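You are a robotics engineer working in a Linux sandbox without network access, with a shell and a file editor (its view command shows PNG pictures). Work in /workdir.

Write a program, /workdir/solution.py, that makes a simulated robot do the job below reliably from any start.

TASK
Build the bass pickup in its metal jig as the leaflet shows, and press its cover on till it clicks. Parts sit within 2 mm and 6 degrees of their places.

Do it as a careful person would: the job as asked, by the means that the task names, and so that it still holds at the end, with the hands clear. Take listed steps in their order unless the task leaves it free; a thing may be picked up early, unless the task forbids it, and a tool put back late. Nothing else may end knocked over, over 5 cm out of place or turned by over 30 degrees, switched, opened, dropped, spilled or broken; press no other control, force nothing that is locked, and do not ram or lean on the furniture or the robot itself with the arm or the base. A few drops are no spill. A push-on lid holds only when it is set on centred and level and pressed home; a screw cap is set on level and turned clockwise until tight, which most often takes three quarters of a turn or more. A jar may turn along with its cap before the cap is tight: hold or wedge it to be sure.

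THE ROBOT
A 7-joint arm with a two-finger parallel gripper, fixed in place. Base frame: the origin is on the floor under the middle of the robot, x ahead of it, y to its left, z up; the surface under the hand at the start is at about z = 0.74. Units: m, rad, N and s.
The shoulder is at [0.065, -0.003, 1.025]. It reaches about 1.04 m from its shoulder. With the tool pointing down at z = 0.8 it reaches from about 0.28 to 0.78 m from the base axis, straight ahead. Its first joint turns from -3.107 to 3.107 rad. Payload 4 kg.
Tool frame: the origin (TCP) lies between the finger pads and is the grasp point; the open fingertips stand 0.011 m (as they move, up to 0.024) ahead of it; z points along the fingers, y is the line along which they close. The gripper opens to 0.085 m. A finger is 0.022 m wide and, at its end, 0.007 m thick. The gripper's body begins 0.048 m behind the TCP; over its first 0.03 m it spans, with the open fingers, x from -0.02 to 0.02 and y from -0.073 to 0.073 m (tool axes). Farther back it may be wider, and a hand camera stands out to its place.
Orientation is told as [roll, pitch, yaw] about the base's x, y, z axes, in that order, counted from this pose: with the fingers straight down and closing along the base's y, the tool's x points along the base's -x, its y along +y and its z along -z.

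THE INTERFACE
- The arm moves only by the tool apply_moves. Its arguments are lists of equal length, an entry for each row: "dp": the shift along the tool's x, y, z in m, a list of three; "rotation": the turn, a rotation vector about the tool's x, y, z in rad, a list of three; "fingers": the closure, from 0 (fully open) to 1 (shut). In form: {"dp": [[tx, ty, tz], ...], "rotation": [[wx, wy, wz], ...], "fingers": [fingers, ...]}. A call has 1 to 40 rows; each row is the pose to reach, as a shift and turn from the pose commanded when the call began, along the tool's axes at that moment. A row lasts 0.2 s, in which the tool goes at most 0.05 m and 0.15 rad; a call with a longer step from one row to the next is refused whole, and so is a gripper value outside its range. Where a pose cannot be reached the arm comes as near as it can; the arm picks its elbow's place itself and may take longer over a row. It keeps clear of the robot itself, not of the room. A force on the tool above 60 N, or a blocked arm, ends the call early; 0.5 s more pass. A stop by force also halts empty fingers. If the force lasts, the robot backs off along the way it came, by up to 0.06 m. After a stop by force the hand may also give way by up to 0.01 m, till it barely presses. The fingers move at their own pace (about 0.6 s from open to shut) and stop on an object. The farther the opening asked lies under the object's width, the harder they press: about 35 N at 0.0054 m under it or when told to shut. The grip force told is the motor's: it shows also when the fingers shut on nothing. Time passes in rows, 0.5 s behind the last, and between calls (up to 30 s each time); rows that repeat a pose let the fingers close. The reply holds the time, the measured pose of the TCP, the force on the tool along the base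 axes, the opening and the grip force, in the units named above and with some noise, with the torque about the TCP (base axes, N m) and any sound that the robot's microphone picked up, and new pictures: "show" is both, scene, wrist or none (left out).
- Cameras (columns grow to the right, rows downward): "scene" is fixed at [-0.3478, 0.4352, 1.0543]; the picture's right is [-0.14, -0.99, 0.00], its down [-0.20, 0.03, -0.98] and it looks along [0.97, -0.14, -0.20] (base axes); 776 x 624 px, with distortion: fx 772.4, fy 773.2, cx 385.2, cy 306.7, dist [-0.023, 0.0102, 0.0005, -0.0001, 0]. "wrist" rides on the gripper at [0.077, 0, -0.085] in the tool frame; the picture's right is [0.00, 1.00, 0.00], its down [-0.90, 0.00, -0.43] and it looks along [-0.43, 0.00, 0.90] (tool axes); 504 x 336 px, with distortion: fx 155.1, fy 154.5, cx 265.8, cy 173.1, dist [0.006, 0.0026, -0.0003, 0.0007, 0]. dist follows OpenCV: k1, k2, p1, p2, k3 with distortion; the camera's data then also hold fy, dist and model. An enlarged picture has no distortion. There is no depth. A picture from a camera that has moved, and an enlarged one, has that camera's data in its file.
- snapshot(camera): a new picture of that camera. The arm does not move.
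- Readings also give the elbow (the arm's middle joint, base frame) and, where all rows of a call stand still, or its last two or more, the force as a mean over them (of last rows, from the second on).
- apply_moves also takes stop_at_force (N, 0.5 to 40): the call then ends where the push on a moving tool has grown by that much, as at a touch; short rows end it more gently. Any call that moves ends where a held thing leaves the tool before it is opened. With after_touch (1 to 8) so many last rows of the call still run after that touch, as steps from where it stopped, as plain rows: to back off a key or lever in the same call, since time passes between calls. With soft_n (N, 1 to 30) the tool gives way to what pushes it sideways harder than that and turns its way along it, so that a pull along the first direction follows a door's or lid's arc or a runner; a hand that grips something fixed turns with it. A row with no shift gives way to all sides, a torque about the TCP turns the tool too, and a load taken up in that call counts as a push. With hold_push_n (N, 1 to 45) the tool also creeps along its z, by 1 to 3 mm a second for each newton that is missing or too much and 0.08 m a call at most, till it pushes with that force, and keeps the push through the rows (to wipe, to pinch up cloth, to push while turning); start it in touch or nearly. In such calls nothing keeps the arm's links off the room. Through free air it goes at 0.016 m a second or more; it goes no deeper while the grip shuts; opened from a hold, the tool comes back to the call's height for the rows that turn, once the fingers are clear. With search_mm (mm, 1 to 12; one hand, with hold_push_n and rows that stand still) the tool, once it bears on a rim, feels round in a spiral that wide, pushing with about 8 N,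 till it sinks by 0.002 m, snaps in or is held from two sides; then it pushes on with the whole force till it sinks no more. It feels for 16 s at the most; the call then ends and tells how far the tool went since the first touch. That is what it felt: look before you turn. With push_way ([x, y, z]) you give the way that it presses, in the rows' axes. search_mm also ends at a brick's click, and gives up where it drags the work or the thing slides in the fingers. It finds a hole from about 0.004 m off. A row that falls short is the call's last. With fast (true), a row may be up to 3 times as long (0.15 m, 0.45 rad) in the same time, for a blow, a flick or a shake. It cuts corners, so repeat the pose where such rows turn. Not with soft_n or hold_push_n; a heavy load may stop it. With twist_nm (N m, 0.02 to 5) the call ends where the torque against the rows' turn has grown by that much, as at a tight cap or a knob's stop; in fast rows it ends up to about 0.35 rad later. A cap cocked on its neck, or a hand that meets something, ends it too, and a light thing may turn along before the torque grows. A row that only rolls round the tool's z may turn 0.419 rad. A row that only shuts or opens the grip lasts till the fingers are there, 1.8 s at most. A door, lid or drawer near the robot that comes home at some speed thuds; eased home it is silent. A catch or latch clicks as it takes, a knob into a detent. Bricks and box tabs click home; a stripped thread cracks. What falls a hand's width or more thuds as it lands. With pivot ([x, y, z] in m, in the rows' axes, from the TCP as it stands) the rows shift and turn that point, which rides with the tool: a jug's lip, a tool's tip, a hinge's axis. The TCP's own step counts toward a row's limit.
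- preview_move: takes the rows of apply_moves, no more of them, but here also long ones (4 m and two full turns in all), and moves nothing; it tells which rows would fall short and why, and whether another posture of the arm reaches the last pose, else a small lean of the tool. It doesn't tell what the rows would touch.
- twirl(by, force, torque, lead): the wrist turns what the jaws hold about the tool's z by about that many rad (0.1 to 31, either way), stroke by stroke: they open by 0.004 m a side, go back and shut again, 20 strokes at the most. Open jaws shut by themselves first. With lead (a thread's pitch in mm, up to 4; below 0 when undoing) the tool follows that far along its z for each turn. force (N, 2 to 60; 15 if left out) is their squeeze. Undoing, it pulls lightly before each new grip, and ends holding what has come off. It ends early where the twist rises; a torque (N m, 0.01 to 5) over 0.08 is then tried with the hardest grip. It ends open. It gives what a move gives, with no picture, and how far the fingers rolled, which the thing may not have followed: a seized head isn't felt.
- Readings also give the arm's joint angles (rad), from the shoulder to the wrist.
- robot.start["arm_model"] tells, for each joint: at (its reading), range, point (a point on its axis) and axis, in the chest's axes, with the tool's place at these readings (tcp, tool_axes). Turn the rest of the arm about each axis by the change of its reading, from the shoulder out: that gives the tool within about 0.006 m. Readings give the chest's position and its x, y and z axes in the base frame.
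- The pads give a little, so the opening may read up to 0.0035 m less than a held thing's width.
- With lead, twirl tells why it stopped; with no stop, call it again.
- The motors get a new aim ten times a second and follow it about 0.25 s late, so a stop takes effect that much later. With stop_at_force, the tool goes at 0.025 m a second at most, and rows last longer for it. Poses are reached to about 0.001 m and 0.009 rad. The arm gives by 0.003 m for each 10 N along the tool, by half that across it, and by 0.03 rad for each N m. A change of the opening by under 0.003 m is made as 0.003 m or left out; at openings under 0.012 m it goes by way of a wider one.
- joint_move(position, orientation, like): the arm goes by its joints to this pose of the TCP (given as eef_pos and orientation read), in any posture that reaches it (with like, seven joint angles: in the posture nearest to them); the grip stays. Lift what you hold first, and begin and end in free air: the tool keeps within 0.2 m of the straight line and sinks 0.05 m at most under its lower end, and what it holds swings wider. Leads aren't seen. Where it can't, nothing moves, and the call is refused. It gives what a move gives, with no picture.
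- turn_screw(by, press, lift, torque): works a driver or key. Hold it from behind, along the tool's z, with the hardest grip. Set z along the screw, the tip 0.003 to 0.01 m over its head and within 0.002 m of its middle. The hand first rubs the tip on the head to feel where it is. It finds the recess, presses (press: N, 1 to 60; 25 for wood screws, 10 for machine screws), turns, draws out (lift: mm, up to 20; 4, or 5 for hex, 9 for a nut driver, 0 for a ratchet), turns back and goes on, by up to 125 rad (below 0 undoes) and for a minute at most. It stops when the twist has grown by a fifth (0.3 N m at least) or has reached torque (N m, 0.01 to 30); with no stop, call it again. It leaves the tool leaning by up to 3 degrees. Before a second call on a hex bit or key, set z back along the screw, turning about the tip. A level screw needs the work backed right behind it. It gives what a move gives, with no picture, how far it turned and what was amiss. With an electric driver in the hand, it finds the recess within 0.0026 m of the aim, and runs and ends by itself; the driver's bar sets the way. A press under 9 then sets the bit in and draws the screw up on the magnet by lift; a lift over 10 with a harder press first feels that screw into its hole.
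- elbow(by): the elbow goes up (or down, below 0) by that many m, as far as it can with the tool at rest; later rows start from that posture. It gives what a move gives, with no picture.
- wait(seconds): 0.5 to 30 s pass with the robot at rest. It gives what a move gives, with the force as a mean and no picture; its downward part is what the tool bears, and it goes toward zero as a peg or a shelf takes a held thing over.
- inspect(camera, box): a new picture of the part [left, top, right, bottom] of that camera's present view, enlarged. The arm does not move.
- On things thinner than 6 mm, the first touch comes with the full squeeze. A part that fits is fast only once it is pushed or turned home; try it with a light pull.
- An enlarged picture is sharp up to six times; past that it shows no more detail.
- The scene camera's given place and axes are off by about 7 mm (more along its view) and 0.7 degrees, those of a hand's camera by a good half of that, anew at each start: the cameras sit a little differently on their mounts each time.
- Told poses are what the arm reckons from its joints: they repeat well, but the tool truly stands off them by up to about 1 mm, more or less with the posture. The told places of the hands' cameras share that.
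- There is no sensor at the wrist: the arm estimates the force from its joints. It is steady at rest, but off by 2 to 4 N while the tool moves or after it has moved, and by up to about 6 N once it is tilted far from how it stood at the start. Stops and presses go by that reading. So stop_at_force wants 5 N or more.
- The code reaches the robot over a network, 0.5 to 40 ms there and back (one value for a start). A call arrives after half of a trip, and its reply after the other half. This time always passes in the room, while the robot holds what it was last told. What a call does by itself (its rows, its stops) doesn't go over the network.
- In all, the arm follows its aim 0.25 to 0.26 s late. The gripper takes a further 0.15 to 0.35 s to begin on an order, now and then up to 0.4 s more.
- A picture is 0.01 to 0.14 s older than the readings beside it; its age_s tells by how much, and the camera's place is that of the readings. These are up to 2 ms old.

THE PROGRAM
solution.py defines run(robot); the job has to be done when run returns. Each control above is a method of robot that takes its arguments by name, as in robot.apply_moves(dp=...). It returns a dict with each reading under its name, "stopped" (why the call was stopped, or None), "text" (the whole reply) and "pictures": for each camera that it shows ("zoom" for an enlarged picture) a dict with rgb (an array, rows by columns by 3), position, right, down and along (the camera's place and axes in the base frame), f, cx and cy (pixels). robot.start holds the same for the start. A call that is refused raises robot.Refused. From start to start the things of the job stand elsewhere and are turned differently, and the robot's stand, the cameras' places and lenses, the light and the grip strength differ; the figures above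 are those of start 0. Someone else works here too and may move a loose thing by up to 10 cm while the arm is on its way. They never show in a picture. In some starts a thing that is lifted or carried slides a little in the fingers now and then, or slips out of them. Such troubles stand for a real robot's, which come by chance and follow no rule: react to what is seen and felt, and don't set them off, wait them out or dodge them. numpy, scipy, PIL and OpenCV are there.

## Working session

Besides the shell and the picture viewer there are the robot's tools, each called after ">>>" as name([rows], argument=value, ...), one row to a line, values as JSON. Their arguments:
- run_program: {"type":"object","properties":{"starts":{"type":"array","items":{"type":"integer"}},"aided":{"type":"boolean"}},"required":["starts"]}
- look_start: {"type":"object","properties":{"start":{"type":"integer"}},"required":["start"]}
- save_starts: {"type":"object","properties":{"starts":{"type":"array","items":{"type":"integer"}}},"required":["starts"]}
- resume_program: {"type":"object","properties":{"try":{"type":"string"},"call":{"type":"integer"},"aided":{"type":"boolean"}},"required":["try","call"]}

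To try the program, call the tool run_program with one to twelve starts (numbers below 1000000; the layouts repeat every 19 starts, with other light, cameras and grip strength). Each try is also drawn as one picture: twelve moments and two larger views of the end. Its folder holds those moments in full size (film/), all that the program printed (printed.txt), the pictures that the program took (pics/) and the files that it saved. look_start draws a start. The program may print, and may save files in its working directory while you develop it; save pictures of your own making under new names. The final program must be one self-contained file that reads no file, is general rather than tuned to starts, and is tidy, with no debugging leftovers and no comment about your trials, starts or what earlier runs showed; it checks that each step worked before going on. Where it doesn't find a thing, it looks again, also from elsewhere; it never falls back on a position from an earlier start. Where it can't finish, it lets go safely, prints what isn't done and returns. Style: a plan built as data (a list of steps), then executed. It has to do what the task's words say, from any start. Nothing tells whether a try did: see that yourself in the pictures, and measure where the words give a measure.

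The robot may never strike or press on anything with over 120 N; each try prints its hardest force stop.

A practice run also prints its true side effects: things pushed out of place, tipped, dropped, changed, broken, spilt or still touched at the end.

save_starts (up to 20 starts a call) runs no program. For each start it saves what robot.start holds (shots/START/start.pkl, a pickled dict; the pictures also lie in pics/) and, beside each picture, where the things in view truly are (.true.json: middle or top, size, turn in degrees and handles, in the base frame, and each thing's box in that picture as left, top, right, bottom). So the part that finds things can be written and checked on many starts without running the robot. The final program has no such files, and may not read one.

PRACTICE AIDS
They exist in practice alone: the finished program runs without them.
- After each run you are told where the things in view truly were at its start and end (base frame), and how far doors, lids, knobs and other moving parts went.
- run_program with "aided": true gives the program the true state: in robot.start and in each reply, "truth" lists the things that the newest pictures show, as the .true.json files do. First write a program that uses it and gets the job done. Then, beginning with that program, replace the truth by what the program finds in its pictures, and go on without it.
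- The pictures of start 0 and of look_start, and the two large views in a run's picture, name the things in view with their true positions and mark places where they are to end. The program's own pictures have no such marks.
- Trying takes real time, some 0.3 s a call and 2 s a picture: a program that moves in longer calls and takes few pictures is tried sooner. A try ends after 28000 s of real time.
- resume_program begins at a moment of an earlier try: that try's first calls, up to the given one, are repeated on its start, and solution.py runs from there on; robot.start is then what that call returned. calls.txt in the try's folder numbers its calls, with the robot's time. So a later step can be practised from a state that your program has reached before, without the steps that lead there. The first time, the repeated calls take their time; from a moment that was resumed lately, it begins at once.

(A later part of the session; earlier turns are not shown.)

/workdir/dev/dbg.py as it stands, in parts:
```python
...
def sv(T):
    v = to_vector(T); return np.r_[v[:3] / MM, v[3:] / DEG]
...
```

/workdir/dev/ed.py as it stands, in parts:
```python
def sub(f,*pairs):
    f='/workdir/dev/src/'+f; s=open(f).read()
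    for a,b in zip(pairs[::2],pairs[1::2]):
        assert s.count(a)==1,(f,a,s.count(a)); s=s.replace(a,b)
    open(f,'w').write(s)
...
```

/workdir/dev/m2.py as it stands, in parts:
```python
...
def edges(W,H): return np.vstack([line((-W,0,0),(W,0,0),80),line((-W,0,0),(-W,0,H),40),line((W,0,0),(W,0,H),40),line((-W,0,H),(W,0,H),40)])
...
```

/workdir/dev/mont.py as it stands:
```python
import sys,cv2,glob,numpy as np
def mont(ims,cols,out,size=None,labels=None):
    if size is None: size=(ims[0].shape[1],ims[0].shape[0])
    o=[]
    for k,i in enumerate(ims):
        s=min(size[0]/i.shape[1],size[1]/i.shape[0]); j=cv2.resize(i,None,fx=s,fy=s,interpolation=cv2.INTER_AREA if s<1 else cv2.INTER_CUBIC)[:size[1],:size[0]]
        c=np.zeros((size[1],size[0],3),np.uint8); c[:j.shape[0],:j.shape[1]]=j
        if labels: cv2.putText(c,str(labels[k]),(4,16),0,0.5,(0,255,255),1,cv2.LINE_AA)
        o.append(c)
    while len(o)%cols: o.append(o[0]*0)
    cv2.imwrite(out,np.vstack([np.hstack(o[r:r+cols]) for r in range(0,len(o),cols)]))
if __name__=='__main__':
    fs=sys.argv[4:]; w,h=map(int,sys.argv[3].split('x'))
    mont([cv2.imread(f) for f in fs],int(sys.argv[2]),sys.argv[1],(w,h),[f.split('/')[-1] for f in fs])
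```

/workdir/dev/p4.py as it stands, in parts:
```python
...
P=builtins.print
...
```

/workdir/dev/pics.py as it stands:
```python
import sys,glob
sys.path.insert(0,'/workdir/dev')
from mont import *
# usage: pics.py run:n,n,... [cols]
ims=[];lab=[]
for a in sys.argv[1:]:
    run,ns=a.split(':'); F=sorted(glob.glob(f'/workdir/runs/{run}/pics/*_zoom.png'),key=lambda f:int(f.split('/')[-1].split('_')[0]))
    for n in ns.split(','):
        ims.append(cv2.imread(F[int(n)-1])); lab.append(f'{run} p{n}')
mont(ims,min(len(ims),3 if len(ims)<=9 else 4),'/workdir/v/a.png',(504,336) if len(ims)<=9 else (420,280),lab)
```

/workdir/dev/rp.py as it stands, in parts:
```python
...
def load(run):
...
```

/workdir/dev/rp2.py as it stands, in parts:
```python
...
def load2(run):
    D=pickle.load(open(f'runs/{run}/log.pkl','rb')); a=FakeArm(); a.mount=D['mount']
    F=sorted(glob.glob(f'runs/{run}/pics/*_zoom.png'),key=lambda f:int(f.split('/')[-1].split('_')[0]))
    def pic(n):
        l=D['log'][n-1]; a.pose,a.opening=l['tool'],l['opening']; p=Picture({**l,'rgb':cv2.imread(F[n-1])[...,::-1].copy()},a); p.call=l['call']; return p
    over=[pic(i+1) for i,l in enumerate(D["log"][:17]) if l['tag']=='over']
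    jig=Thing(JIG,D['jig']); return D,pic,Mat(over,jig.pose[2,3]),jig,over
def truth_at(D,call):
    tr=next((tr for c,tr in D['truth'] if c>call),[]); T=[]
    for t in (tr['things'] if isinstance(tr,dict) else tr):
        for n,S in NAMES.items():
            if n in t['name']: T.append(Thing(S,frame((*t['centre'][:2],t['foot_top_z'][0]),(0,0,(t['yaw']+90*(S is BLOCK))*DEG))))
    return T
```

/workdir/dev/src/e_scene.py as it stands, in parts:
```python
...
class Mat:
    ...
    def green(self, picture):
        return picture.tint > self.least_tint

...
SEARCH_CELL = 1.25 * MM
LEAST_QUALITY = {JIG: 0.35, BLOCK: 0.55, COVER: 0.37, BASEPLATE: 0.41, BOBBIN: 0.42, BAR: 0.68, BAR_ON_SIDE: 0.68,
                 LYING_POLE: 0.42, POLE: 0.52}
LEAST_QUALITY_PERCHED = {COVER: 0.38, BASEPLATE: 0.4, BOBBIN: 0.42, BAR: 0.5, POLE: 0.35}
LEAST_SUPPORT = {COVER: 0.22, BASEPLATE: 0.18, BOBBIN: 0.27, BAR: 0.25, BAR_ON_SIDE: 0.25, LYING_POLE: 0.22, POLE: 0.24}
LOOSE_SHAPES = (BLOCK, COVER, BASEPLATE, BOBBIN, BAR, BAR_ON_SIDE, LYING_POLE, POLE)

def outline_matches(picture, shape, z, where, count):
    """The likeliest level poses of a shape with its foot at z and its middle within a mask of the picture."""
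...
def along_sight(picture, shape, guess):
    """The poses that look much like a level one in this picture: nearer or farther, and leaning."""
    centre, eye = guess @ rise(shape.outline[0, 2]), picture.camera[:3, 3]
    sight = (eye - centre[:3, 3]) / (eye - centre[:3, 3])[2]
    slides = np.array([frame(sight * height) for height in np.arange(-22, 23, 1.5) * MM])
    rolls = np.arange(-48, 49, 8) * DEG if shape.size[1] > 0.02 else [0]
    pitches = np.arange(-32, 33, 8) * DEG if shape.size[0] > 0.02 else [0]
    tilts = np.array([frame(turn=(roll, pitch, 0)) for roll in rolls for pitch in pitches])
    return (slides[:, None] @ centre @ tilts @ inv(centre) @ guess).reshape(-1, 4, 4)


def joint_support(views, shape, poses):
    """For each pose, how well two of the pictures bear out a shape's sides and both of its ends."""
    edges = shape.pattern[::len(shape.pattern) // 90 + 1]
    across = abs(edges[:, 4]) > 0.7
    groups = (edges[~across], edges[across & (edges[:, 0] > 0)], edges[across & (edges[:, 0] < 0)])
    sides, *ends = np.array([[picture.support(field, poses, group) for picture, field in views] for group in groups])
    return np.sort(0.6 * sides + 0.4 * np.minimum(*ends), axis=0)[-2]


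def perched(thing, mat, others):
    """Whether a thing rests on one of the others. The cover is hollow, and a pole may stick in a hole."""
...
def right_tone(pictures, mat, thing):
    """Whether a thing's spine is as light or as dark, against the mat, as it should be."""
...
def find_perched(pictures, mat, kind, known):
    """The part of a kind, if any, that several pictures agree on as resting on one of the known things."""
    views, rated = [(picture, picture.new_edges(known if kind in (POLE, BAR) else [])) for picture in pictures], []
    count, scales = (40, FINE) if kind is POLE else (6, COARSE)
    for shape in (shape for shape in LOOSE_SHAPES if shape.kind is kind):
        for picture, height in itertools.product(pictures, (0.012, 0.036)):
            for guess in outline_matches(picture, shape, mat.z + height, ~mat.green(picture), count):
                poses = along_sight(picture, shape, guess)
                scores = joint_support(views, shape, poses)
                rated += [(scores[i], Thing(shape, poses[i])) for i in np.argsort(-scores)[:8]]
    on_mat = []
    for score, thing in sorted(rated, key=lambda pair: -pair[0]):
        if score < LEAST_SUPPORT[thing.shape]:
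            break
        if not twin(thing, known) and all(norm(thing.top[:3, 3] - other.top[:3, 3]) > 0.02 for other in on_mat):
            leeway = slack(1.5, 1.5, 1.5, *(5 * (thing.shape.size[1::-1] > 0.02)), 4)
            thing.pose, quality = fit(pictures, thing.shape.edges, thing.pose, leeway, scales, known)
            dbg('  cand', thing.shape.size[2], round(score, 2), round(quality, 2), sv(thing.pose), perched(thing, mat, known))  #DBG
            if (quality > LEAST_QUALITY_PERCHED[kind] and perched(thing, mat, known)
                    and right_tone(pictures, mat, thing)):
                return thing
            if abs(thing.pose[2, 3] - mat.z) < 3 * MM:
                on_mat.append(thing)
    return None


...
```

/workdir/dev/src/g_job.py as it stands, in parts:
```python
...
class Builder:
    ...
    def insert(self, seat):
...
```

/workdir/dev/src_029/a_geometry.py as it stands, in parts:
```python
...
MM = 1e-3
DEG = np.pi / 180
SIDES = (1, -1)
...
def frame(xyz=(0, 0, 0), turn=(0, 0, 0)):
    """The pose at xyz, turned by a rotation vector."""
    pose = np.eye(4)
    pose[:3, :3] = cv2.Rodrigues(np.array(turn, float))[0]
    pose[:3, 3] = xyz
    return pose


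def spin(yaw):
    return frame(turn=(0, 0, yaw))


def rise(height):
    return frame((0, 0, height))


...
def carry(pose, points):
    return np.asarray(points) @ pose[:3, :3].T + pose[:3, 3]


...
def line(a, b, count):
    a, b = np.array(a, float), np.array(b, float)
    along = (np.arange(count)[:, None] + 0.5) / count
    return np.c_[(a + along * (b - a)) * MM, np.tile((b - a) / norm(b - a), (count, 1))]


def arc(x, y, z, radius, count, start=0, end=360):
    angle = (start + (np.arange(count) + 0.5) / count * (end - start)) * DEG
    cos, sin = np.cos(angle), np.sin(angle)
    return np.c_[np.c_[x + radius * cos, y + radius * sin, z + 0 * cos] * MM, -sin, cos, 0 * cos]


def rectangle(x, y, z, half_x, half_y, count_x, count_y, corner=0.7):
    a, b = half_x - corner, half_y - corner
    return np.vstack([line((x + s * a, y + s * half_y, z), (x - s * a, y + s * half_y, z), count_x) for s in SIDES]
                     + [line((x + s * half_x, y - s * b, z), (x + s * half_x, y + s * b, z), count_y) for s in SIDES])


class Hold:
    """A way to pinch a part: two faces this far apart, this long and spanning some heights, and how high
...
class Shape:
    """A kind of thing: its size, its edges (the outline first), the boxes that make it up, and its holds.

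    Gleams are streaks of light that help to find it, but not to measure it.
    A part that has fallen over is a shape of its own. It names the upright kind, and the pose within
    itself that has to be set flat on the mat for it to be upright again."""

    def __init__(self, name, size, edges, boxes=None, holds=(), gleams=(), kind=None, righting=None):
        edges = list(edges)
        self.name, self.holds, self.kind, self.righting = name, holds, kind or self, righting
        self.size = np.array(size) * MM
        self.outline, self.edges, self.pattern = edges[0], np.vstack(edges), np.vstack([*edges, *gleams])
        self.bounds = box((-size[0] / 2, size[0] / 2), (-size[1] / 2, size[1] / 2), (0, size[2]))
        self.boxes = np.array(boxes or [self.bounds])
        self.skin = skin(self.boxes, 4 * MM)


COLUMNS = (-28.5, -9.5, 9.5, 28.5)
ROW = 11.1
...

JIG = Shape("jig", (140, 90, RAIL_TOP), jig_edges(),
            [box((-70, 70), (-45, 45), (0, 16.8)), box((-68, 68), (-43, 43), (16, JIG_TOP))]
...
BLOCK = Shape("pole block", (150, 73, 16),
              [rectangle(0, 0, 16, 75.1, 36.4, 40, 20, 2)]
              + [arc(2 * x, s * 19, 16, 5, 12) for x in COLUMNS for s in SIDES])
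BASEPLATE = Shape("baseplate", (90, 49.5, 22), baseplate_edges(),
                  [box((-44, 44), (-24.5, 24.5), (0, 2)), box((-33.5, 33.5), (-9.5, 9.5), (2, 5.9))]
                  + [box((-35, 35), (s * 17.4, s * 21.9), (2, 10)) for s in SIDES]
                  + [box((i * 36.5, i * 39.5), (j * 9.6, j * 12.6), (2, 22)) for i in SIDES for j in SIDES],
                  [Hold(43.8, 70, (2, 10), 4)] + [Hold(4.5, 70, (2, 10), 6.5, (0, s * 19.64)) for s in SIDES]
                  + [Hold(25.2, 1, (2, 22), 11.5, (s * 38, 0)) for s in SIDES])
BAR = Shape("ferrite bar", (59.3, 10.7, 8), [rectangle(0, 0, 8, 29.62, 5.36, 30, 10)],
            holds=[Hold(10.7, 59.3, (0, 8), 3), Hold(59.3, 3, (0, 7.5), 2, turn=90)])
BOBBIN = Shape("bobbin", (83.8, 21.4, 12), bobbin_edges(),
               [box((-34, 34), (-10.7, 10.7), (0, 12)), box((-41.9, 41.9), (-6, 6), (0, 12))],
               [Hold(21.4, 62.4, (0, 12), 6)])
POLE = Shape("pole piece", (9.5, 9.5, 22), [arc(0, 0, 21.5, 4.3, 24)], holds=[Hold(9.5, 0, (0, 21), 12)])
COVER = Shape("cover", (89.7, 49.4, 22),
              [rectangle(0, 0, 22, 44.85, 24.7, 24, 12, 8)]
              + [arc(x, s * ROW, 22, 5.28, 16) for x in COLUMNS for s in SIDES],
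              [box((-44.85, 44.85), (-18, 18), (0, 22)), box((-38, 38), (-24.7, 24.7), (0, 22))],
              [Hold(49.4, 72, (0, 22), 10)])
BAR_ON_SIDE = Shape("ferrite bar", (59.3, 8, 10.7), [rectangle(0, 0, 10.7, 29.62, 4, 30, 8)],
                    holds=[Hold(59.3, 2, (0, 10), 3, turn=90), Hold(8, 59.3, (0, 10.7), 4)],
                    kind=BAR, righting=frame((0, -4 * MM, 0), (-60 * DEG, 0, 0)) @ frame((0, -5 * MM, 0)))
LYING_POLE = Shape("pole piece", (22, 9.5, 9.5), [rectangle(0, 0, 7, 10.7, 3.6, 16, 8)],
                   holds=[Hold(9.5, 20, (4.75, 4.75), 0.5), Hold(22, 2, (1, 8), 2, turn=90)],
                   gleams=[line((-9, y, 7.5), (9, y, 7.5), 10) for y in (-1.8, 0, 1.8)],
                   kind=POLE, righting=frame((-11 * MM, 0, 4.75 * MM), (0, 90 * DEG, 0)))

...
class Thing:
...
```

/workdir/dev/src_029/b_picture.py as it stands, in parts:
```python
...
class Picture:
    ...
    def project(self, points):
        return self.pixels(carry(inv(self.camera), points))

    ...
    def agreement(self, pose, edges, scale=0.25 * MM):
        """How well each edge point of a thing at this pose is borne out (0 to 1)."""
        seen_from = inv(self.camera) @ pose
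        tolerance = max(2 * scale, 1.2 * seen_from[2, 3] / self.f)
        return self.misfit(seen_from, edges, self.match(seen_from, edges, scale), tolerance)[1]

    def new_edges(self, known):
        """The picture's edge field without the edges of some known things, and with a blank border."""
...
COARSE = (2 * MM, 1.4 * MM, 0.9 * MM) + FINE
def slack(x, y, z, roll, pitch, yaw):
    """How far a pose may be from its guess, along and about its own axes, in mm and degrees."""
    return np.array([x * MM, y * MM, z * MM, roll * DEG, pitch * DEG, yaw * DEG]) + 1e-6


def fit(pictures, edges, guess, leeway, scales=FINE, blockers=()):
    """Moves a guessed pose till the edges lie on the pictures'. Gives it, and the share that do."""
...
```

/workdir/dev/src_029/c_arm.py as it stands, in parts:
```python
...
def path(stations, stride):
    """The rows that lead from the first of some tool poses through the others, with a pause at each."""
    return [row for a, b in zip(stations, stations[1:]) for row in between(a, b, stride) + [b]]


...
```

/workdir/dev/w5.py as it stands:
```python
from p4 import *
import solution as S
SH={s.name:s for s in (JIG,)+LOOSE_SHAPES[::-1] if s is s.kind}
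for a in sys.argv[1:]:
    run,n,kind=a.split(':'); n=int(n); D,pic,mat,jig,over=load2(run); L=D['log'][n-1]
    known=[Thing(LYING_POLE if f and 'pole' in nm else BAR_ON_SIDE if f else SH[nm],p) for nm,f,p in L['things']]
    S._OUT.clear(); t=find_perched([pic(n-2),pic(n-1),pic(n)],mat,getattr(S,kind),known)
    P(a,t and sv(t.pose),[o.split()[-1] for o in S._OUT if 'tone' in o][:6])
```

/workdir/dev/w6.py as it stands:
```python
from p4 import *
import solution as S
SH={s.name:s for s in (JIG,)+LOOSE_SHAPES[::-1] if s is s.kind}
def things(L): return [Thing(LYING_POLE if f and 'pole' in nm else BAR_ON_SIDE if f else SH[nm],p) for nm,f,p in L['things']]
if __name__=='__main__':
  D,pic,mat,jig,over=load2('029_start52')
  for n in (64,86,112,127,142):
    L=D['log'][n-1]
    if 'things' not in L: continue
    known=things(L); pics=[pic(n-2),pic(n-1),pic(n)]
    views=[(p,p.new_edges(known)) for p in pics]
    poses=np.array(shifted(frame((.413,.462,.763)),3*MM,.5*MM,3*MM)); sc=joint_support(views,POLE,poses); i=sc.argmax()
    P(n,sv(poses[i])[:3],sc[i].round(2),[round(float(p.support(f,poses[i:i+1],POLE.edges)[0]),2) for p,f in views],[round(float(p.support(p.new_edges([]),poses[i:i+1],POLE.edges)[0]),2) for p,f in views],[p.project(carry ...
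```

```bash
cd /workdir && cat > dev/w8.py <<'E'
from w6 import *
D,pic,mat,jig,over=load2('029_start38')
for n in (101,116):
    known=things(D['log'][n-1]); pics=[pic(n-2),pic(n-1),pic(n)]; views=[(p,p.new_edges([])) for p in pics]
    T=frame((.465,.427,.761),(0,0,-45*DEG))@frame(turn=(28*DEG,0,0))@rise(-.011)
    T2,q=fit(pics,COVER.edges,T,slack(1.5,1.5,1.5,5,5,4),COARSE,known)
    P(n,sv(T),sv(T2),q,joint_support(views,COVER,np.array([T,T2])))
    for p in pics:
        for h in (.012,.036):
            for g in outline_matches(p,COVER,mat.z+h,~mat.green(p),6):
                if norm(g[:2,3]-[.465,.427])<.018:
                    ps=along_sight(p,COVER,g); sc=joint_support(views,COVER,ps); i=sc.argmax(); b=ps[i]@spin(np.pi)
                    f,q=fit(pics,COVER.edges,b,slack(1.5,1.5,1.5,5,5,4),COARSE,known)
                    P('  ',sc[i].round(2),sv(inv(T2)@b).round(),sv(inv(T2)@f).round(),round(q,2),perched(Thing(COVER,f),mat,known),right_tone(pics,mat,Thing(COVER,f)),S._OUT[-1])
E
python3 dev/w8.py
```

```text
101 [468.65 430.65 751.29  26.53 -10.99 -44.08] [468.82 430.66 753.11  26.78 -10.31 -44.32] 0.55409905134979 [0.73 0.73]
   0.22 [  1.  -6.  -3. -28.  -0.   2.] [  0.  -5.   0. -34.  -2.   1.] 0.21 True True [0/p0]   tone 1.27
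   0.19 [ 3. 28. 11. 20. -9.  2.] [ 3. 29. 11. 22. -7. -4.] 0.12 True True [0/p0]   tone 1.45
   0.14 [ -3.  -3.   7. -44.  -9.   1.] [ -3.  -8.   5. -50.  -2.   0.] 0.19 True False [0/p0]   tone 1.17
   0.28 [-1. 31.  8. 20.  1.  2.] [ 0. 29.  5. 16.  1. -1.] 0.3 True True [0/p0]   tone 1.6
   0.21 [ -1.  -6.   0. -36.  -0.   2.] [ -0.  -8.   1. -42.  -1.   0.] 0.23 True True [0/p0]   tone 1.26
   0.19 [  2.   1. -17.  20.   1.   2.] [  1.   2. -17.  20.  -2.   2.] 0.18 False False [0/p0]   tone 1.13
116 [468.65 430.65 751.29  26.53 -10.99 -44.08] [468.86 430.86 753.39  26.66 -10.18 -44.38] 0.5821488597880864 [0.73 0.72]
   0.24 [  1.  -8.  -2. -36.  -1.   2.] [  0.  -8.  -2. -39.  -1.   0.] 0.26 True False [0/p0]   tone 1.16
   0.21 [ 2. 29.  9. 20. -9.  2.] [ 3. 29.  7. 24. -6. -1.] 0.14 True True [0/p0]   tone 1.45
   0.15 [  1.   3.  -0. -20. -17.   3.] [  1.   4.  -0. -20. -11.  -1.] 0.14 True True [0/p0]   tone 1.4
   0.29 [-1. 30.  6. 20.  0.  2.] [-1. 31.  6. 21.  1.  0.] 0.18 True True [0/p0]   tone 1.6
   0.22 [ -1.  -8.  -2. -36.  -1.   2.] [  0.  -8.  -2. -39.  -1.   0.] 0.26 True False [0/p0]   tone 1.16
   0.15 [ 20. -21.   2. -66. -33.  10.] [ 21. -19.   0. -59. -35.  13.] 0.14 False True [0/p0]   tone 1.23
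   0.16 [-5. 29. 13. 20.  0.  2.] [-6. 28. 13. 19.  3.  6.] 0.11 False True [0/p0]   tone 1.36
   0.26 [ -1.   1.  -2. -52.  -1.  -1.] [ -0.  -1.  -4. -55.  -0.  -0.] 0.2 True False [0/p0]   tone 1.17
```

```bash
cd /workdir && python3 - <<'E'
import sys; sys.path.insert(0,'dev')
from ed import *
sub('e_scene.py','''"""The poses that look much like a level one in this picture: nearer or farther, and leaning."""''',
'''"""The poses that look much like a level one in this picture: nearer or farther, or leaning and a little aside."""''',
'''    tilts = np.array([frame(turn=(roll, pitch, 0)) for roll in rolls for pitch in pitches])
''','''    asides = [y * MM for y in range(-9, 10, 3) if abs(y) * MM < shape.size[1] / 5]
    tilts = np.array([frame((0, y, 0), (roll, pitch, 0)) for y in asides for roll in rolls for pitch in pitches])
''')
E
dev/build.sh; for p in 0 1; do OMP_NUM_THREADS=1 timeout 560 python3 dev/w7.py COVER,BASEPLATE,BOBBIN "pass" $p > v/w7_$p.txt 2>&1 & done; wait; cat v/w7_?.txt | sort | wc -l; cat v/w7_?.txt | sort | grep -v "old False new None" | sed 's/np.float64//; s/start//; s/'"'"'//g'; cat v/w7_?.txt | awk '{print $NF}' | sort -n | tail -3
```

```text
33
021_4 37 bobb old True new ([434.0, 395.0, 772.0], [0.012, 0.46, 0.52], err, (0.6)) n 1 t 19
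021_4 40 bobb old True new ([434.0, 395.0, 772.0], [0.012, 0.42, 0.52], err, (0.7)) n 1 t 19
021_4 43 bobb old True new ([434.0, 395.0, 771.0], [0.012, 0.42, 0.51], err, (0.8)) n 1 t 18
021_4 46 bobb old True new ([434.0, 395.0, 771.0], [0.012, 0.44, 0.5], err, (1.0)) n 1 t 16
021_9 105 cove old True new None n 48 t 38
023_13 36 base old True new None n 68 t 44
023_13 39 base old True new None n 88 t 40
023_13 42 base old True new None n 104 t 42
023_13 45 base old True new None n 103 t 42
023_13 48 base old True new None n 143 t 53
023_13 51 base old True new None n 130 t 52
023_13 54 base old True new None n 130 t 51
023_13 57 base old True new None n 125 t 49
023_14 148 cove old True new ([381.0, 453.0, 775.0], [0.022, 0.5, 0.73], err, (0.9)) n 1 t 37
023_14 163 cove old True new ([381.0, 453.0, 775.0], [0.022, 0.51, 0.73], err, (0.9)) n 1 t 38
023_14 28 base old True new None n 204 t 45
023_14 31 base old True new None n 194 t 50
023_14 34 base old True new None n 222 t 60
023_14 37 base old True new None n 208 t 59
023_14 88 bobb old True new ([323.0, 504.0, 766.0], [0.012, 0.43, 0.73], err, (1.1)) n 1 t 18
53
59
60
```

```bash
cd /workdir && python3 - <<'E'
import sys; sys.path.insert(0,'dev')
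from ed import *
sub('e_scene.py','def joint_support(views, shape, poses):','def joint_support(views, shape, poses, points=90):',
'len(shape.pattern) // 90 + 1]','len(shape.pattern) // points + 1]',
'''                poses = along_sight(picture, shape, guess)
''','''                poses = along_sight(picture, shape, guess)
                poses = poses[np.argsort(-joint_support(views, shape, poses, 24))[:1000]]
''')
E
dev/build.sh; cat > dev/tm.py <<'E'
from w6 import *
import time,cProfile,pstats
D,pic,mat,jig,over=load2('029_start38'); n=101
known=things(D['log'][n-1]); pics=[pic(n-2),pic(n-1),pic(n)]
pr=cProfile.Profile(); pr.enable(); t=find_perched(pics,mat,COVER,known); pr.disable(); P(t and sv(t.pose))
pstats.Stats(pr).sort_stats('cumtime').print_stats(7)
E
OMP_NUM_THREADS=1 python3 dev/tm.py | cut -c1-130 | grep -v "^$"
```

```text
[468.84 430.64 753.12 -12.43 -33.19 131.35]
         278533 function calls (278491 primitive calls) in 15.198 seconds
   Ordered by: cumulative time
   List reduced from 281 to 7 due to restriction <7>
   ncalls  tottime  percall  cumtime  percall filename:lineno(function)
        1    0.012    0.012   15.198   15.198 /workdir/solution.py:997(find_perched)
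       72    0.097    0.001   13.050    0.181 /workdir/solution.py:968(joint_support)
      648    3.338    0.005   12.896    0.020 /workdir/solution.py:448(support)
     1944    4.057    0.002    7.843    0.004 /workdir/solution.py:451(<genexpr>)
     1662    3.818    0.002    3.818    0.002 /workdir/solution.py:360(pixels)
        6    1.086    0.181    1.376    0.229 /workdir/solution.py:798(outline_matches)
```

```bash
cd /workdir && mkdir -p v/snap && cp solution.py v/snap/ && (for p in 0 1; do OMP_NUM_THREADS=1 python3 dev/w7.py COVER,BASEPLATE,BOBBIN,BAR "pass" $p > v/w7_$p.txt 2>&1 & done; wait) ; cat v/w7_?.txt | sort | wc -l; cat v/w7_?.txt | sort | grep -v "old False new None\|^021_start4\|^023_start1[34] .* base old True new None" | sed 's/np.float64//; s/start//; s/'"'"'//g; s/\.0\([],]\)/\1/g'
```

```text
Still running in the background as job /tmp/bash_jobs.1000/4b2e3ed12540 (pid 9492).
```

```bash
cat /tmp/bash_jobs.1000/4b2e3ed12540/stdout
```

```text
171
021_9 105 cove old True new None n 48 t 17
023_12 47 ferr old True new None n 18 t 3
023_12 50 ferr old True new ([473, 437, 766], [0.008, 0.42, 0.56], err, (2.9)) n 1 t 4
023_12 53 ferr old True new ([474, 436, 763], [0.008, 0.46, 0.71], err, (0.9)) n 1 t 3
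023_12 56 ferr old True new ([474, 437, 763], [0.008, 0.47, 0.72], err, (0.3)) n 1 t 3
023_12 59 ferr old True new ([474, 437, 763], [0.008, 0.43, 0.75], err, (0.5)) n 1 t 4
023_14 148 cove old True new ([381, 453, 775], [0.022, 0.5, 0.73], err, (0.9)) n 1 t 11
023_14 163 cove old True new ([381, 453, 775], [0.022, 0.51, 0.73], err, (0.9)) n 1 t 11
023_14 88 bobb old True new ([323, 504, 766], [0.012, 0.43, 0.73], err, (1.1)) n 1 t 7
023_4 105 cove old True new None n 123 t 19
023_4 120 cove old True new None n 122 t 16
023_4 135 cove old True new None n 127 t 15
023_4 150 cove old True new None n 131 t 16
023_4 165 cove old True new None n 118 t 15
023_4 28 base old True new None n 22 t 12
023_4 50 bobb old True new ([426, 382, 769], [0.012, 0.44, 0.64], err, (0.8)) n 1 t 8
023_4 58 bobb old True new ([418, 402, 769], [0.012, 0.52, 0.68], err, (0.8)) n 1 t 5
023_6 123 cove old True new None n 113 t 18
023_6 126 cove old True new None n 86 t 15
023_6 29 base old True new ([409, 365, 763], [0.022, 0.56, 0.69], err, (1.0)) n 1 t 11
023_6 37 ferr old True new ([421, 346, 762], [0.008, 0.42, 0.71], err, (3.2)) n 1 t 3
024_26 29 base old True new ([491, 274, 764], [0.022, 0.56, 0.78], err, (0.8)) n 1 t 15
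024_35 48 bobb old False new ([528, 453, 759], [0.012, 0.35, 0.49], err, (79.5)) n 1 t 8
024_35 66 bobb old False new ([530, 451, 762], [0.012, 0.38, 0.45], err, (81.5)) n 5 t 7
024_35 84 bobb old False new ([530, 451, 762], [0.012, 0.35, 0.45], err, (81.5)) n 15 t 7
024_36 107 bobb old False new ([599, 310, 760], [0.012, 0.42, 0.48], err, (81.4)) n 1 t 5
024_36 125 bobb old False new ([595, 307, 758], [0.012, 0.37, 0.44], err, (81.8)) n 5 t 7
024_36 89 bobb old False new ([598, 309, 760], [0.012, 0.38, 0.45], err, (81.4)) n 11 t 8
025_22 92 cove old True new None n 114 t 15
025_36 90 cove old True new ([539, 369, 762], [0.022, 0.55, 0.86], err, (1.8)) n 1 t 13
026_28 82 cove old True new ([398, 512, 763], [0.022, 0.5, 0.89], err, (0.8)) n 1 t 18
026_28 88 cove old True new ([398, 512, 763], [0.022, 0.61, 0.8], err, (1.1)) n 1 t 14
026_37 86 cove old True new ([505, 477, 764], [0.022, 0.54, 0.86], err, (2.5)) n 1 t 17
029_38 101 cove old False new ([469, 431, 753], [0.022, 0.63, 0.56], err, (1.9)) n 1 t 15
029_38 116 cove old False new ([469, 431, 753], [0.022, 0.64, 0.58], err, (2.1)) n 1 t 14
029_38 146 cove old False new ([469, 431, 753], [0.022, 0.6, 0.56], err, (1.6)) n 1 t 12
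029_38 161 cove old False new ([469, 431, 753], [0.022, 0.56, 0.58], err, (2.0)) n 1 t 16
029_38 176 cove old False new ([469, 431, 753], [0.022, 0.63, 0.57], err, (1.9)) n 1 t 16
029_40 107 cove old True new ([526, 428, 760], [0.022, 0.74, 0.59], err, (0.5)) n 1 t 12
029_42 29 base old True new ([427, 414, 764], [0.022, 0.56, 0.62], err, (1.0)) n 1 t 18
029_44 29 base old True new ([493, 220, 758], [0.022, 0.44, 0.77], err, (2.0)) n 1 t 18
029_44 38 ferr old True new ([422, 342, 766], [0.008, 0.48, 0.79], err, (0.9)) n 1 t 3
029_44 47 bobb old True new ([415, 327, 770], [0.012, 0.5, 0.71], err, (0.7)) n 1 t 6
029_46 32 base old True new ([361, 364, 750], [0.022, 0.49, 0.54], err, (1.2)) n 22 t 18
029_48 106 bobb old True new ([363, 594, 754], [0.012, 0.45, 0.74], err, (1.0)) n 1 t 8
029_48 111 bobb old True new ([393, 574, 766], [0.012, 0.38, 0.76], err, (1.1)) n 1 t 9
029_48 30 base old True new ([417, 548, 764], [0.022, 0.55, 0.73], err, (1.4)) n 1 t 19
029_48 72 bobb old False new ([492, 481, 764], [0.012, 0.35, 0.45], err, (84.3)) n 18 t 8
029_48 90 bobb old False new ([495, 487, 762], [0.012, 0.36, 0.47], err, (82.0)) n 10 t 8
029_50 107 bobb old False new ([525, 377, 759], [0.012, 0.42, 0.45], err, (81.3)) n 6 t 7
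029_50 143 bobb old False new ([527, 378, 760], [0.012, 0.44, 0.48], err, (81.2)) n 1 t 6
029_50 71 bobb old False new ([526, 379, 758], [0.012, 0.45, 0.44], err, (80.5)) n 1 t 8
029_52 29 base old True new ([332, 429, 764], [0.022, 0.54, 0.78], err, (1.2)) n 1 t 16
029_52 48 bobb old True new ([286, 517, 753], [0.012, 0.33, 0.75], err, (1.3)) n 1 t 5
```

```bash
cd /workdir && cat > dev/w9.py <<'E'
from w6 import *
for a in "021_start9:105:cover 023_start4:105:cover 023_start4:28:baseplate 023_start6:123:cover 025_start22:92:cover 023_start13:36:baseplate 023_start14:28:baseplate".split():
    run,n,k=a.split(':'); D=pickle.load(open(f'runs/{run}/log.pkl','rb')); c=D['log'][int(n)-1]['call']
    tr=next((tr for cc,tr in D['truth'] if cc>c),[]); tr=tr['things'] if isinstance(tr,dict) else tr
    P(a,[(t['centre'],t.get('tilt')) for t in tr if k in t['name']],D['jig'][:2,3].round(3))
E
python3 dev/w9.py; python3 dev/w5.py 024_start35:48:BOBBIN 029_start50:107:BOBBIN 029_start48:72:BOBBIN 024_start36:107:BOBBIN 021_start4:37:BOBBIN 023_start14:88:BOBBIN 023_start4:50:BOBBIN 029_start44:47:BOBBIN 029_start48:106:BOBBIN 029_start52:48:BOBBIN
```

```text
021_start9:105:cover [([0.484, 0.433, 0.768], 1)] [0.4  0.51]
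023_start4:105:cover [([0.494, 0.448, 0.765], 90)] [0.43 0.41]
023_start4:28:baseplate [([0.35, 0.485, 0.751], 0)] [0.43 0.41]
023_start6:123:cover [([0.386, 0.156, 0.751], 0)] [0.43 0.33]
025_start22:92:cover [([0.703, 0.316, 0.751], 0)] [0.5  0.41]
023_start13:36:baseplate [] [0.4  0.51]
023_start14:28:baseplate [([0.315, 0.415, 0.758], 18)] [0.36 0.48]
024_start35:48:BOBBIN [528.47 453.28 758.5  -56.01 -20.85  43.6 ] ['0.89']
029_start50:107:BOBBIN [525.19 377.03 759.13 -54.73 -20.64  44.05] ['0.8']
029_start48:72:BOBBIN [491.52 481.15 764.48 -57.5  -14.43  56.1 ] ['0.81']
024_start36:107:BOBBIN [599.29 309.61 759.9  -53.84 -21.59  41.99] ['0.8']
021_start4:37:BOBBIN [434.18 395.35 771.53 -21.91 -32.7  128.73] ['0.83']
023_start14:88:BOBBIN [323.32 504.32 766.18 -20.05   5.41 117.83] ['0.8']
023_start4:50:BOBBIN [426.11 382.35 768.55  -0.21  -0.61 130.82] ['0.83']
029_start44:47:BOBBIN [415.16 327.34 769.65  -0.51  -0.85 145.57] ['0.8']
029_start48:106:BOBBIN [363.1  593.97 754.24 -22.91  18.95 156.03] ['0.76']
029_start52:48:BOBBIN [285.61 516.72 753.49 -22.36   8.55 137.28] ['0.74']
```

```bash
cd /workdir && python3 dev/pics.py 023_start4:103,104,105 021_start9:103,104,105 023_start14:26,27,28
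```

```text
(no output)
```

View /workdir/v/a.png

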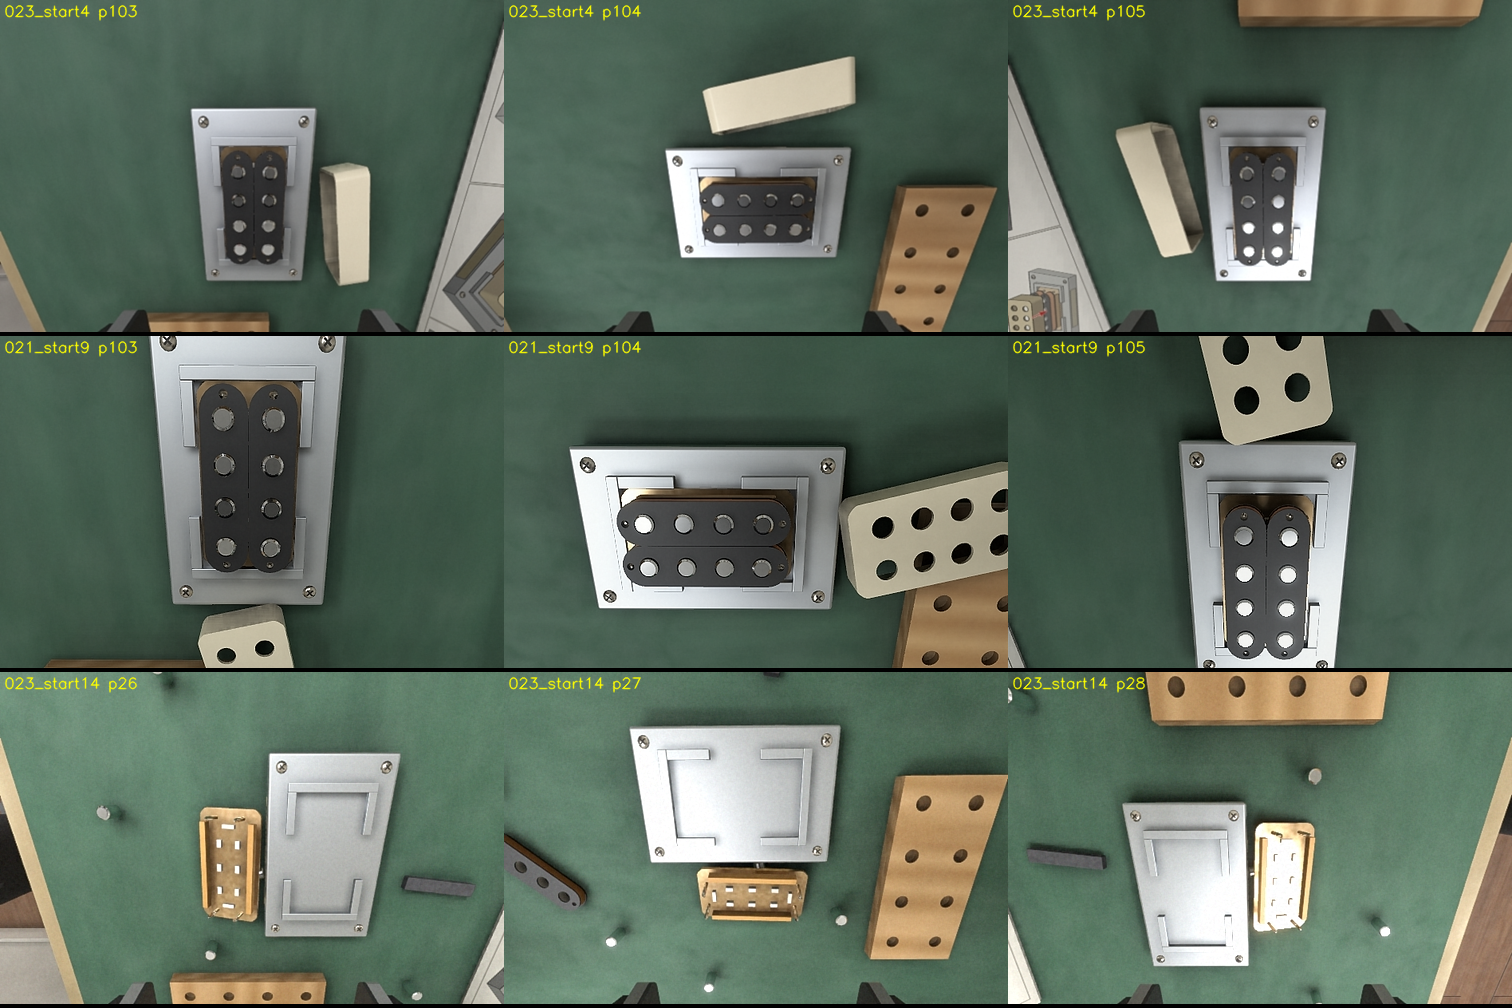

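```bash
cd /workdir && python3 - <<'E'
import sys; sys.path.insert(0,'dev')
from ed import *
sub('a_geometry.py',
'''    itself that has to be set flat on the mat for it to be upright again."""''',
'''    itself that has to be set flat on the mat for it to be upright again, or to tip over into that pose."""''',
'''JIG = Shape("jig",''','''def tipping(pivot, roll, pitch, landing):
    """The pose that a part tips into once it is tilted, by some degrees, on its edge through a pivot."""
    return frame(np.array(pivot) * MM, (roll * DEG, pitch * DEG, 0)) @ frame(np.r_[landing, 0] * MM)


JIG = Shape("jig",''',
'righting=frame((0, -4 * MM, 0), (-60 * DEG, 0, 0)) @ frame((0, -5 * MM, 0)))','''righting=tipping((0, -4, 0), -60, 0, (0, -5)))
BOBBIN_ON_SIDE = Shape("bobbin", (83.8, 12, 21.4),
                       [np.vstack([line((s * 31, s * 6, 21.4), (-s * 31, s * 6, 21.4), 24) for s in SIDES]
                                  + [line((s * 40, -s * 5, 15), (s * 40, s * 5, 15), 6) for s in SIDES])]
                       + [line((-31, s * 4.4, 21), (31, s * 4.4, 21), 12) for s in SIDES],
                       holds=[Hold(12, 62.4, (8, 21.4), 13)],
                       kind=BOBBIN, righting=tipping((0, -6, 0), -42, 0, (0, -10.7)))
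COVER_ON_SIDE = Shape("cover", (89.7, 22, 49.4),
                      [np.vstack([line((s * 38, s * 11, 49.4), (-s * 38, s * 11, 49.4), 24) for s in SIDES]
                                 + [line((s * 43.5, -s * 10, 46), (s * 43.5, s * 10, 46), 8) for s in SIDES])],
                      holds=[Hold(22, 72, (47.5, 49.4), 40)],
                      kind=COVER, righting=tipping((0, -11, 0), -42, 0, (0, -24.7)))
COVER_UPSIDE_DOWN = Shape("cover", (89.7, 49.4, 22),
                          [COVER.outline, rectangle(0, 0, 22, 42.85, 22.7, 24, 12, 8)]
                          + [arc(x, s * ROW, 2, 5.28, 12) for x in COLUMNS for s in SIDES],
                          list(COVER.boxes), COVER.holds,
                          kind=COVER, righting=tipping((-44.85, 0, 22), 0, 114, (-44.85, 0)))''',
'righting=frame((-11 * MM, 0, 4.75 * MM), (0, 90 * DEG, 0)))','righting=tipping((-11, 0, 4.75), 0, 90, (0, 0)))')
sub('e_scene.py',
'''LEAST_QUALITY = {JIG: 0.35, BLOCK: 0.55, COVER: 0.37, BASEPLATE: 0.41, BOBBIN: 0.42, BAR: 0.68, BAR_ON_SIDE: 0.68,
                 LYING_POLE: 0.42, POLE: 0.52}''','''LEAST_QUALITY = {JIG: 0.35, BLOCK: 0.55, COVER: 0.37, COVER_UPSIDE_DOWN: 0.37, BASEPLATE: 0.41, COVER_ON_SIDE: 0.6,
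                 BOBBIN: 0.42, BOBBIN_ON_SIDE: 0.5, BAR: 0.68, BAR_ON_SIDE: 0.68, LYING_POLE: 0.42, POLE: 0.52}''',
'''LOOSE_SHAPES = (BLOCK, COVER, BASEPLATE, BOBBIN, BAR, BAR_ON_SIDE, LYING_POLE, POLE)''','''LOOSE_SHAPES = [shape for shape in LEAST_QUALITY if shape is not JIG]''',
'for shape in (shape for shape in LOOSE_SHAPES if shape.kind is kind):','for shape in (shape for shape in LEAST_SUPPORT if shape.kind is kind):',
'rolls = np.arange(-48, 49, 8)','rolls = np.arange(-40, 41, 8)')
E
dev/build.sh; cat > dev/y1.py <<'E'
from w6 import *
def draw(p,things):
    im=p.rgb[...,::-1].copy(); im=cv2.resize(im,None,fx=3,fy=3,interpolation=cv2.INTER_CUBIC)
    for t in things:
        for u in p.project(carry(t.pose,t.shape.edges[:,:3])): cv2.circle(im,tuple(np.rint(u*3+1).astype(int)),2,(0,0,255),-1)
    c=np.rint(p.project(carry(things[0].pose,[[0,0,things[0].shape.size[2]/2]]))[0]*3).astype(int); im=np.pad(im,((250,250),(250,250),(0,0)))
    return im[c[1]:c[1]+500,c[0]:c[0]+500]
if __name__=='__main__':
  ims=[]
  for run,n,shape in (('023_start4',105,COVER_ON_SIDE),('029_start50',56,BOBBIN_ON_SIDE),('029_start44',96,COVER_UPSIDE_DOWN)):
    D,pic,mat,jig,over=load2(run); T=truth_at(D,D['log'][n-1]['call'])
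    tr=next((tr for c,tr in D['truth'] if c>D['log'][n-1]['call'])); tr=tr['things'] if isinstance(tr,dict) else tr
    t=[t for t in tr if shape.name in t['name'] and t.get('tilt',0)>60][0]; P(t)
    g=frame((*t['centre'][:2],mat.z),(0,0,t['yaw']*DEG)); pics=[pic(k) for k in ((n-2,n-1,n) if shape is not COVER_UPSIDE_DOWN else (94,96,97))]
    g,q=fit(pics,shape.edges,g,slack(1,1,.2,0,0,2),COARSE[1:])
    for p in pics:
        ims.append(draw(p,[Thing(shape,g)])); P(round(q,2),p.agreement(g,shape.edges).mean().round(2))
  cv2.imwrite('v/a.png',np.vstack([np.hstack(ims[i:i+3]) for i in (0,3,6)]))
E
python3 dev/y1.py
```

```text
Traceback (most recent call last):
  File "/workdir/dev/y1.py", line 1, in <module>
    from w6 import *
  File "/workdir/dev/w6.py", line 3, in <module>
    SH={s.name:s for s in (JIG,)+LOOSE_SHAPES[::-1] if s is s.kind}
                          ~~~~~~^~~~~~~~~~~~~~~~~~~
TypeError: can only concatenate tuple (not "list") to tuple
```

View /workdir/v/a.png

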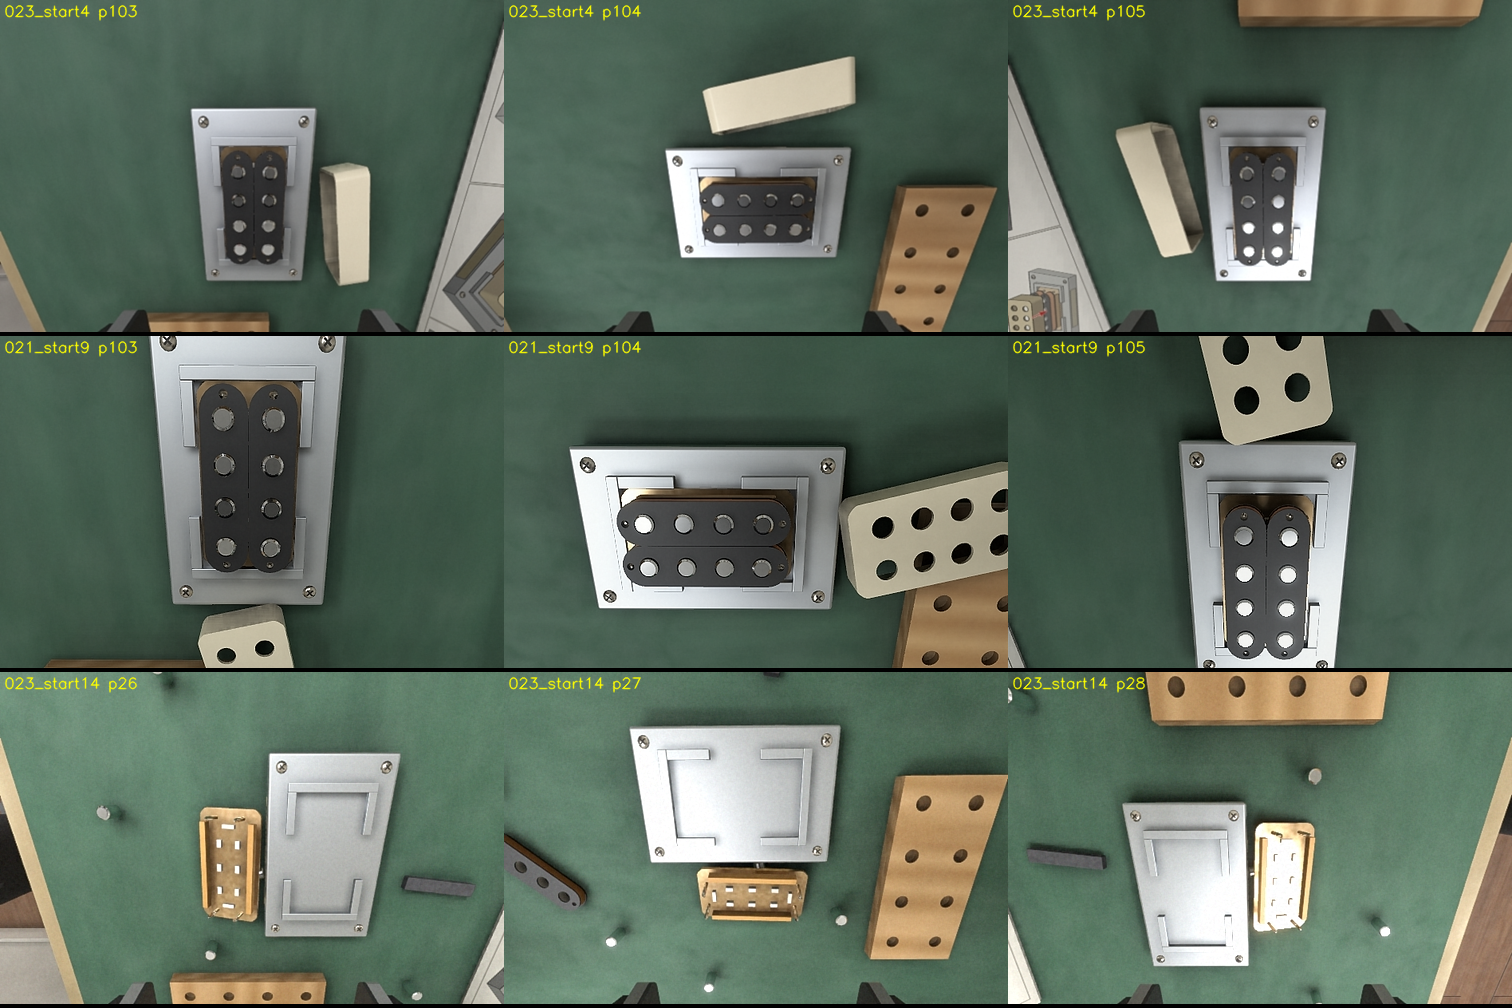

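```bash
cd /workdir && sed -i 's/(JIG,)+LOOSE_SHAPES\[::-1\]/LEAST_QUALITY/' dev/w5.py dev/w6.py && sed -i "s/^def things(L).*/def things(L): return [Thing(next(s for s in LEAST_QUALITY if s.name==nm and s is not s.kind) if f else SH[nm],p) for nm,f,p in L['things']]/" dev/w6.py && sed -i "s#cv2.imwrite('v/a.png',np.vstack(\[np.hstack(ims\[i:i+3\]) for i in (0,3,6)\]))#cv2.imwrite('v/a.png',cv2.resize(np.vstack([np.hstack(ims[i:i+3]) for i in (0,3,6)]),None,fx=.7,fy=.7,interpolation=cv2.INTER_AREA))#" dev/y1.py && python3 dev/y1.py
```

```text
{'name': 'cream bass pickup cover', 'centre': [0.494, 0.448, 0.765], 'size': [0.09, 0.049, 0.022], 'yaw': 145.0, 'tilt': 90, 'foot_top_z': [0.74, 0.789]}
0.63 0.61
0.63 0.67
0.63 0.62
{'name': 'wound bobbin', 'centre': [0.405, 0.408, 0.751], 'size': [0.084, 0.021, 0.012], 'yaw': 122.0, 'tilt': 90, 'foot_top_z': [0.74, 0.761]}
0.37 0.31
0.37 0.43
0.37 0.36
{'name': 'cream bass pickup cover', 'centre': [0.359, 0.232, 0.751], 'size': [0.09, 0.049, 0.022], 'yaw': -45.0, 'tilt': 180, 'foot_top_z': [0.74, 0.762]}
0.8 0.73
0.8 0.82
0.8 0.84
```

View /workdir/v/a.png

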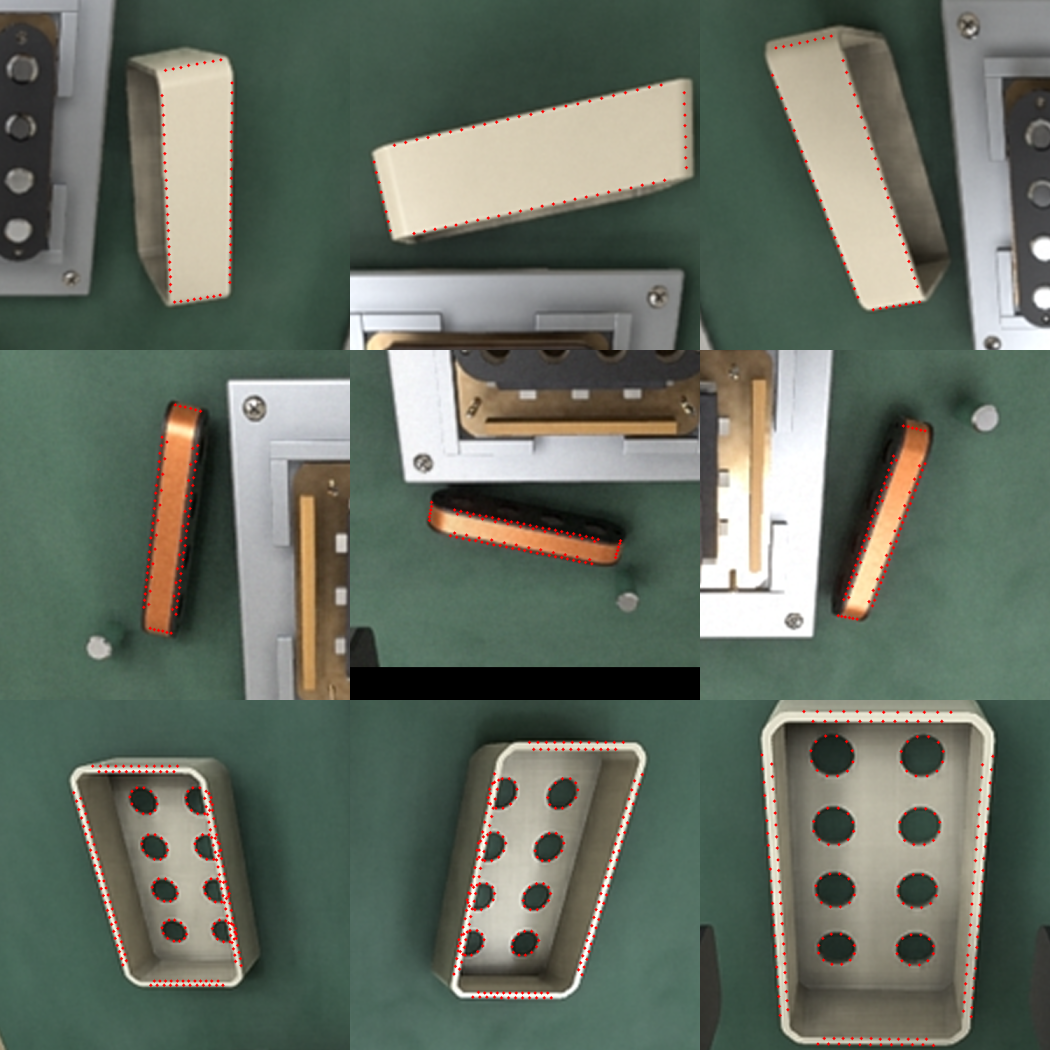

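```bash
cd /workdir && cat > dev/y2.py <<'E'
from w6 import *
D,pic,mat,jig,over=load2('029_start50'); pics=[pic(k) for k in (54,55,56,72,73,74,59)]
g=frame((.405,.408,mat.z),(0,0,122*DEG)); R=[]
for w,z,xe,ze in itertools.product((3.9,4.2,4.5),(20,21),(39.5,40.5),(12,15)):
    e=np.vstack([line((s * 31, s * w, z), (-s * 31, s * w, z), 24) for s in SIDES]+ [line((s * xe, -s * 3.5, ze), (s * xe, s * 3.5, ze), 6) for s in SIDES])
    R.append((round(float(np.mean([fit([p],e,g,slack(2,2,.5,0,0,3),COARSE[1:])[1] for p in pics[:6]])),3),w,z,xe,ze))
P(sorted(R)[::-1][:5])
E
python3 dev/y2.py
```

```text
[(0.8, 4.5, 21, 40.5, 15), (0.791, 4.5, 20, 40.5, 15), (0.744, 4.5, 21, 40.5, 12), (0.741, 4.5, 21, 39.5, 15), (0.739, 4.5, 21, 39.5, 12)]
```

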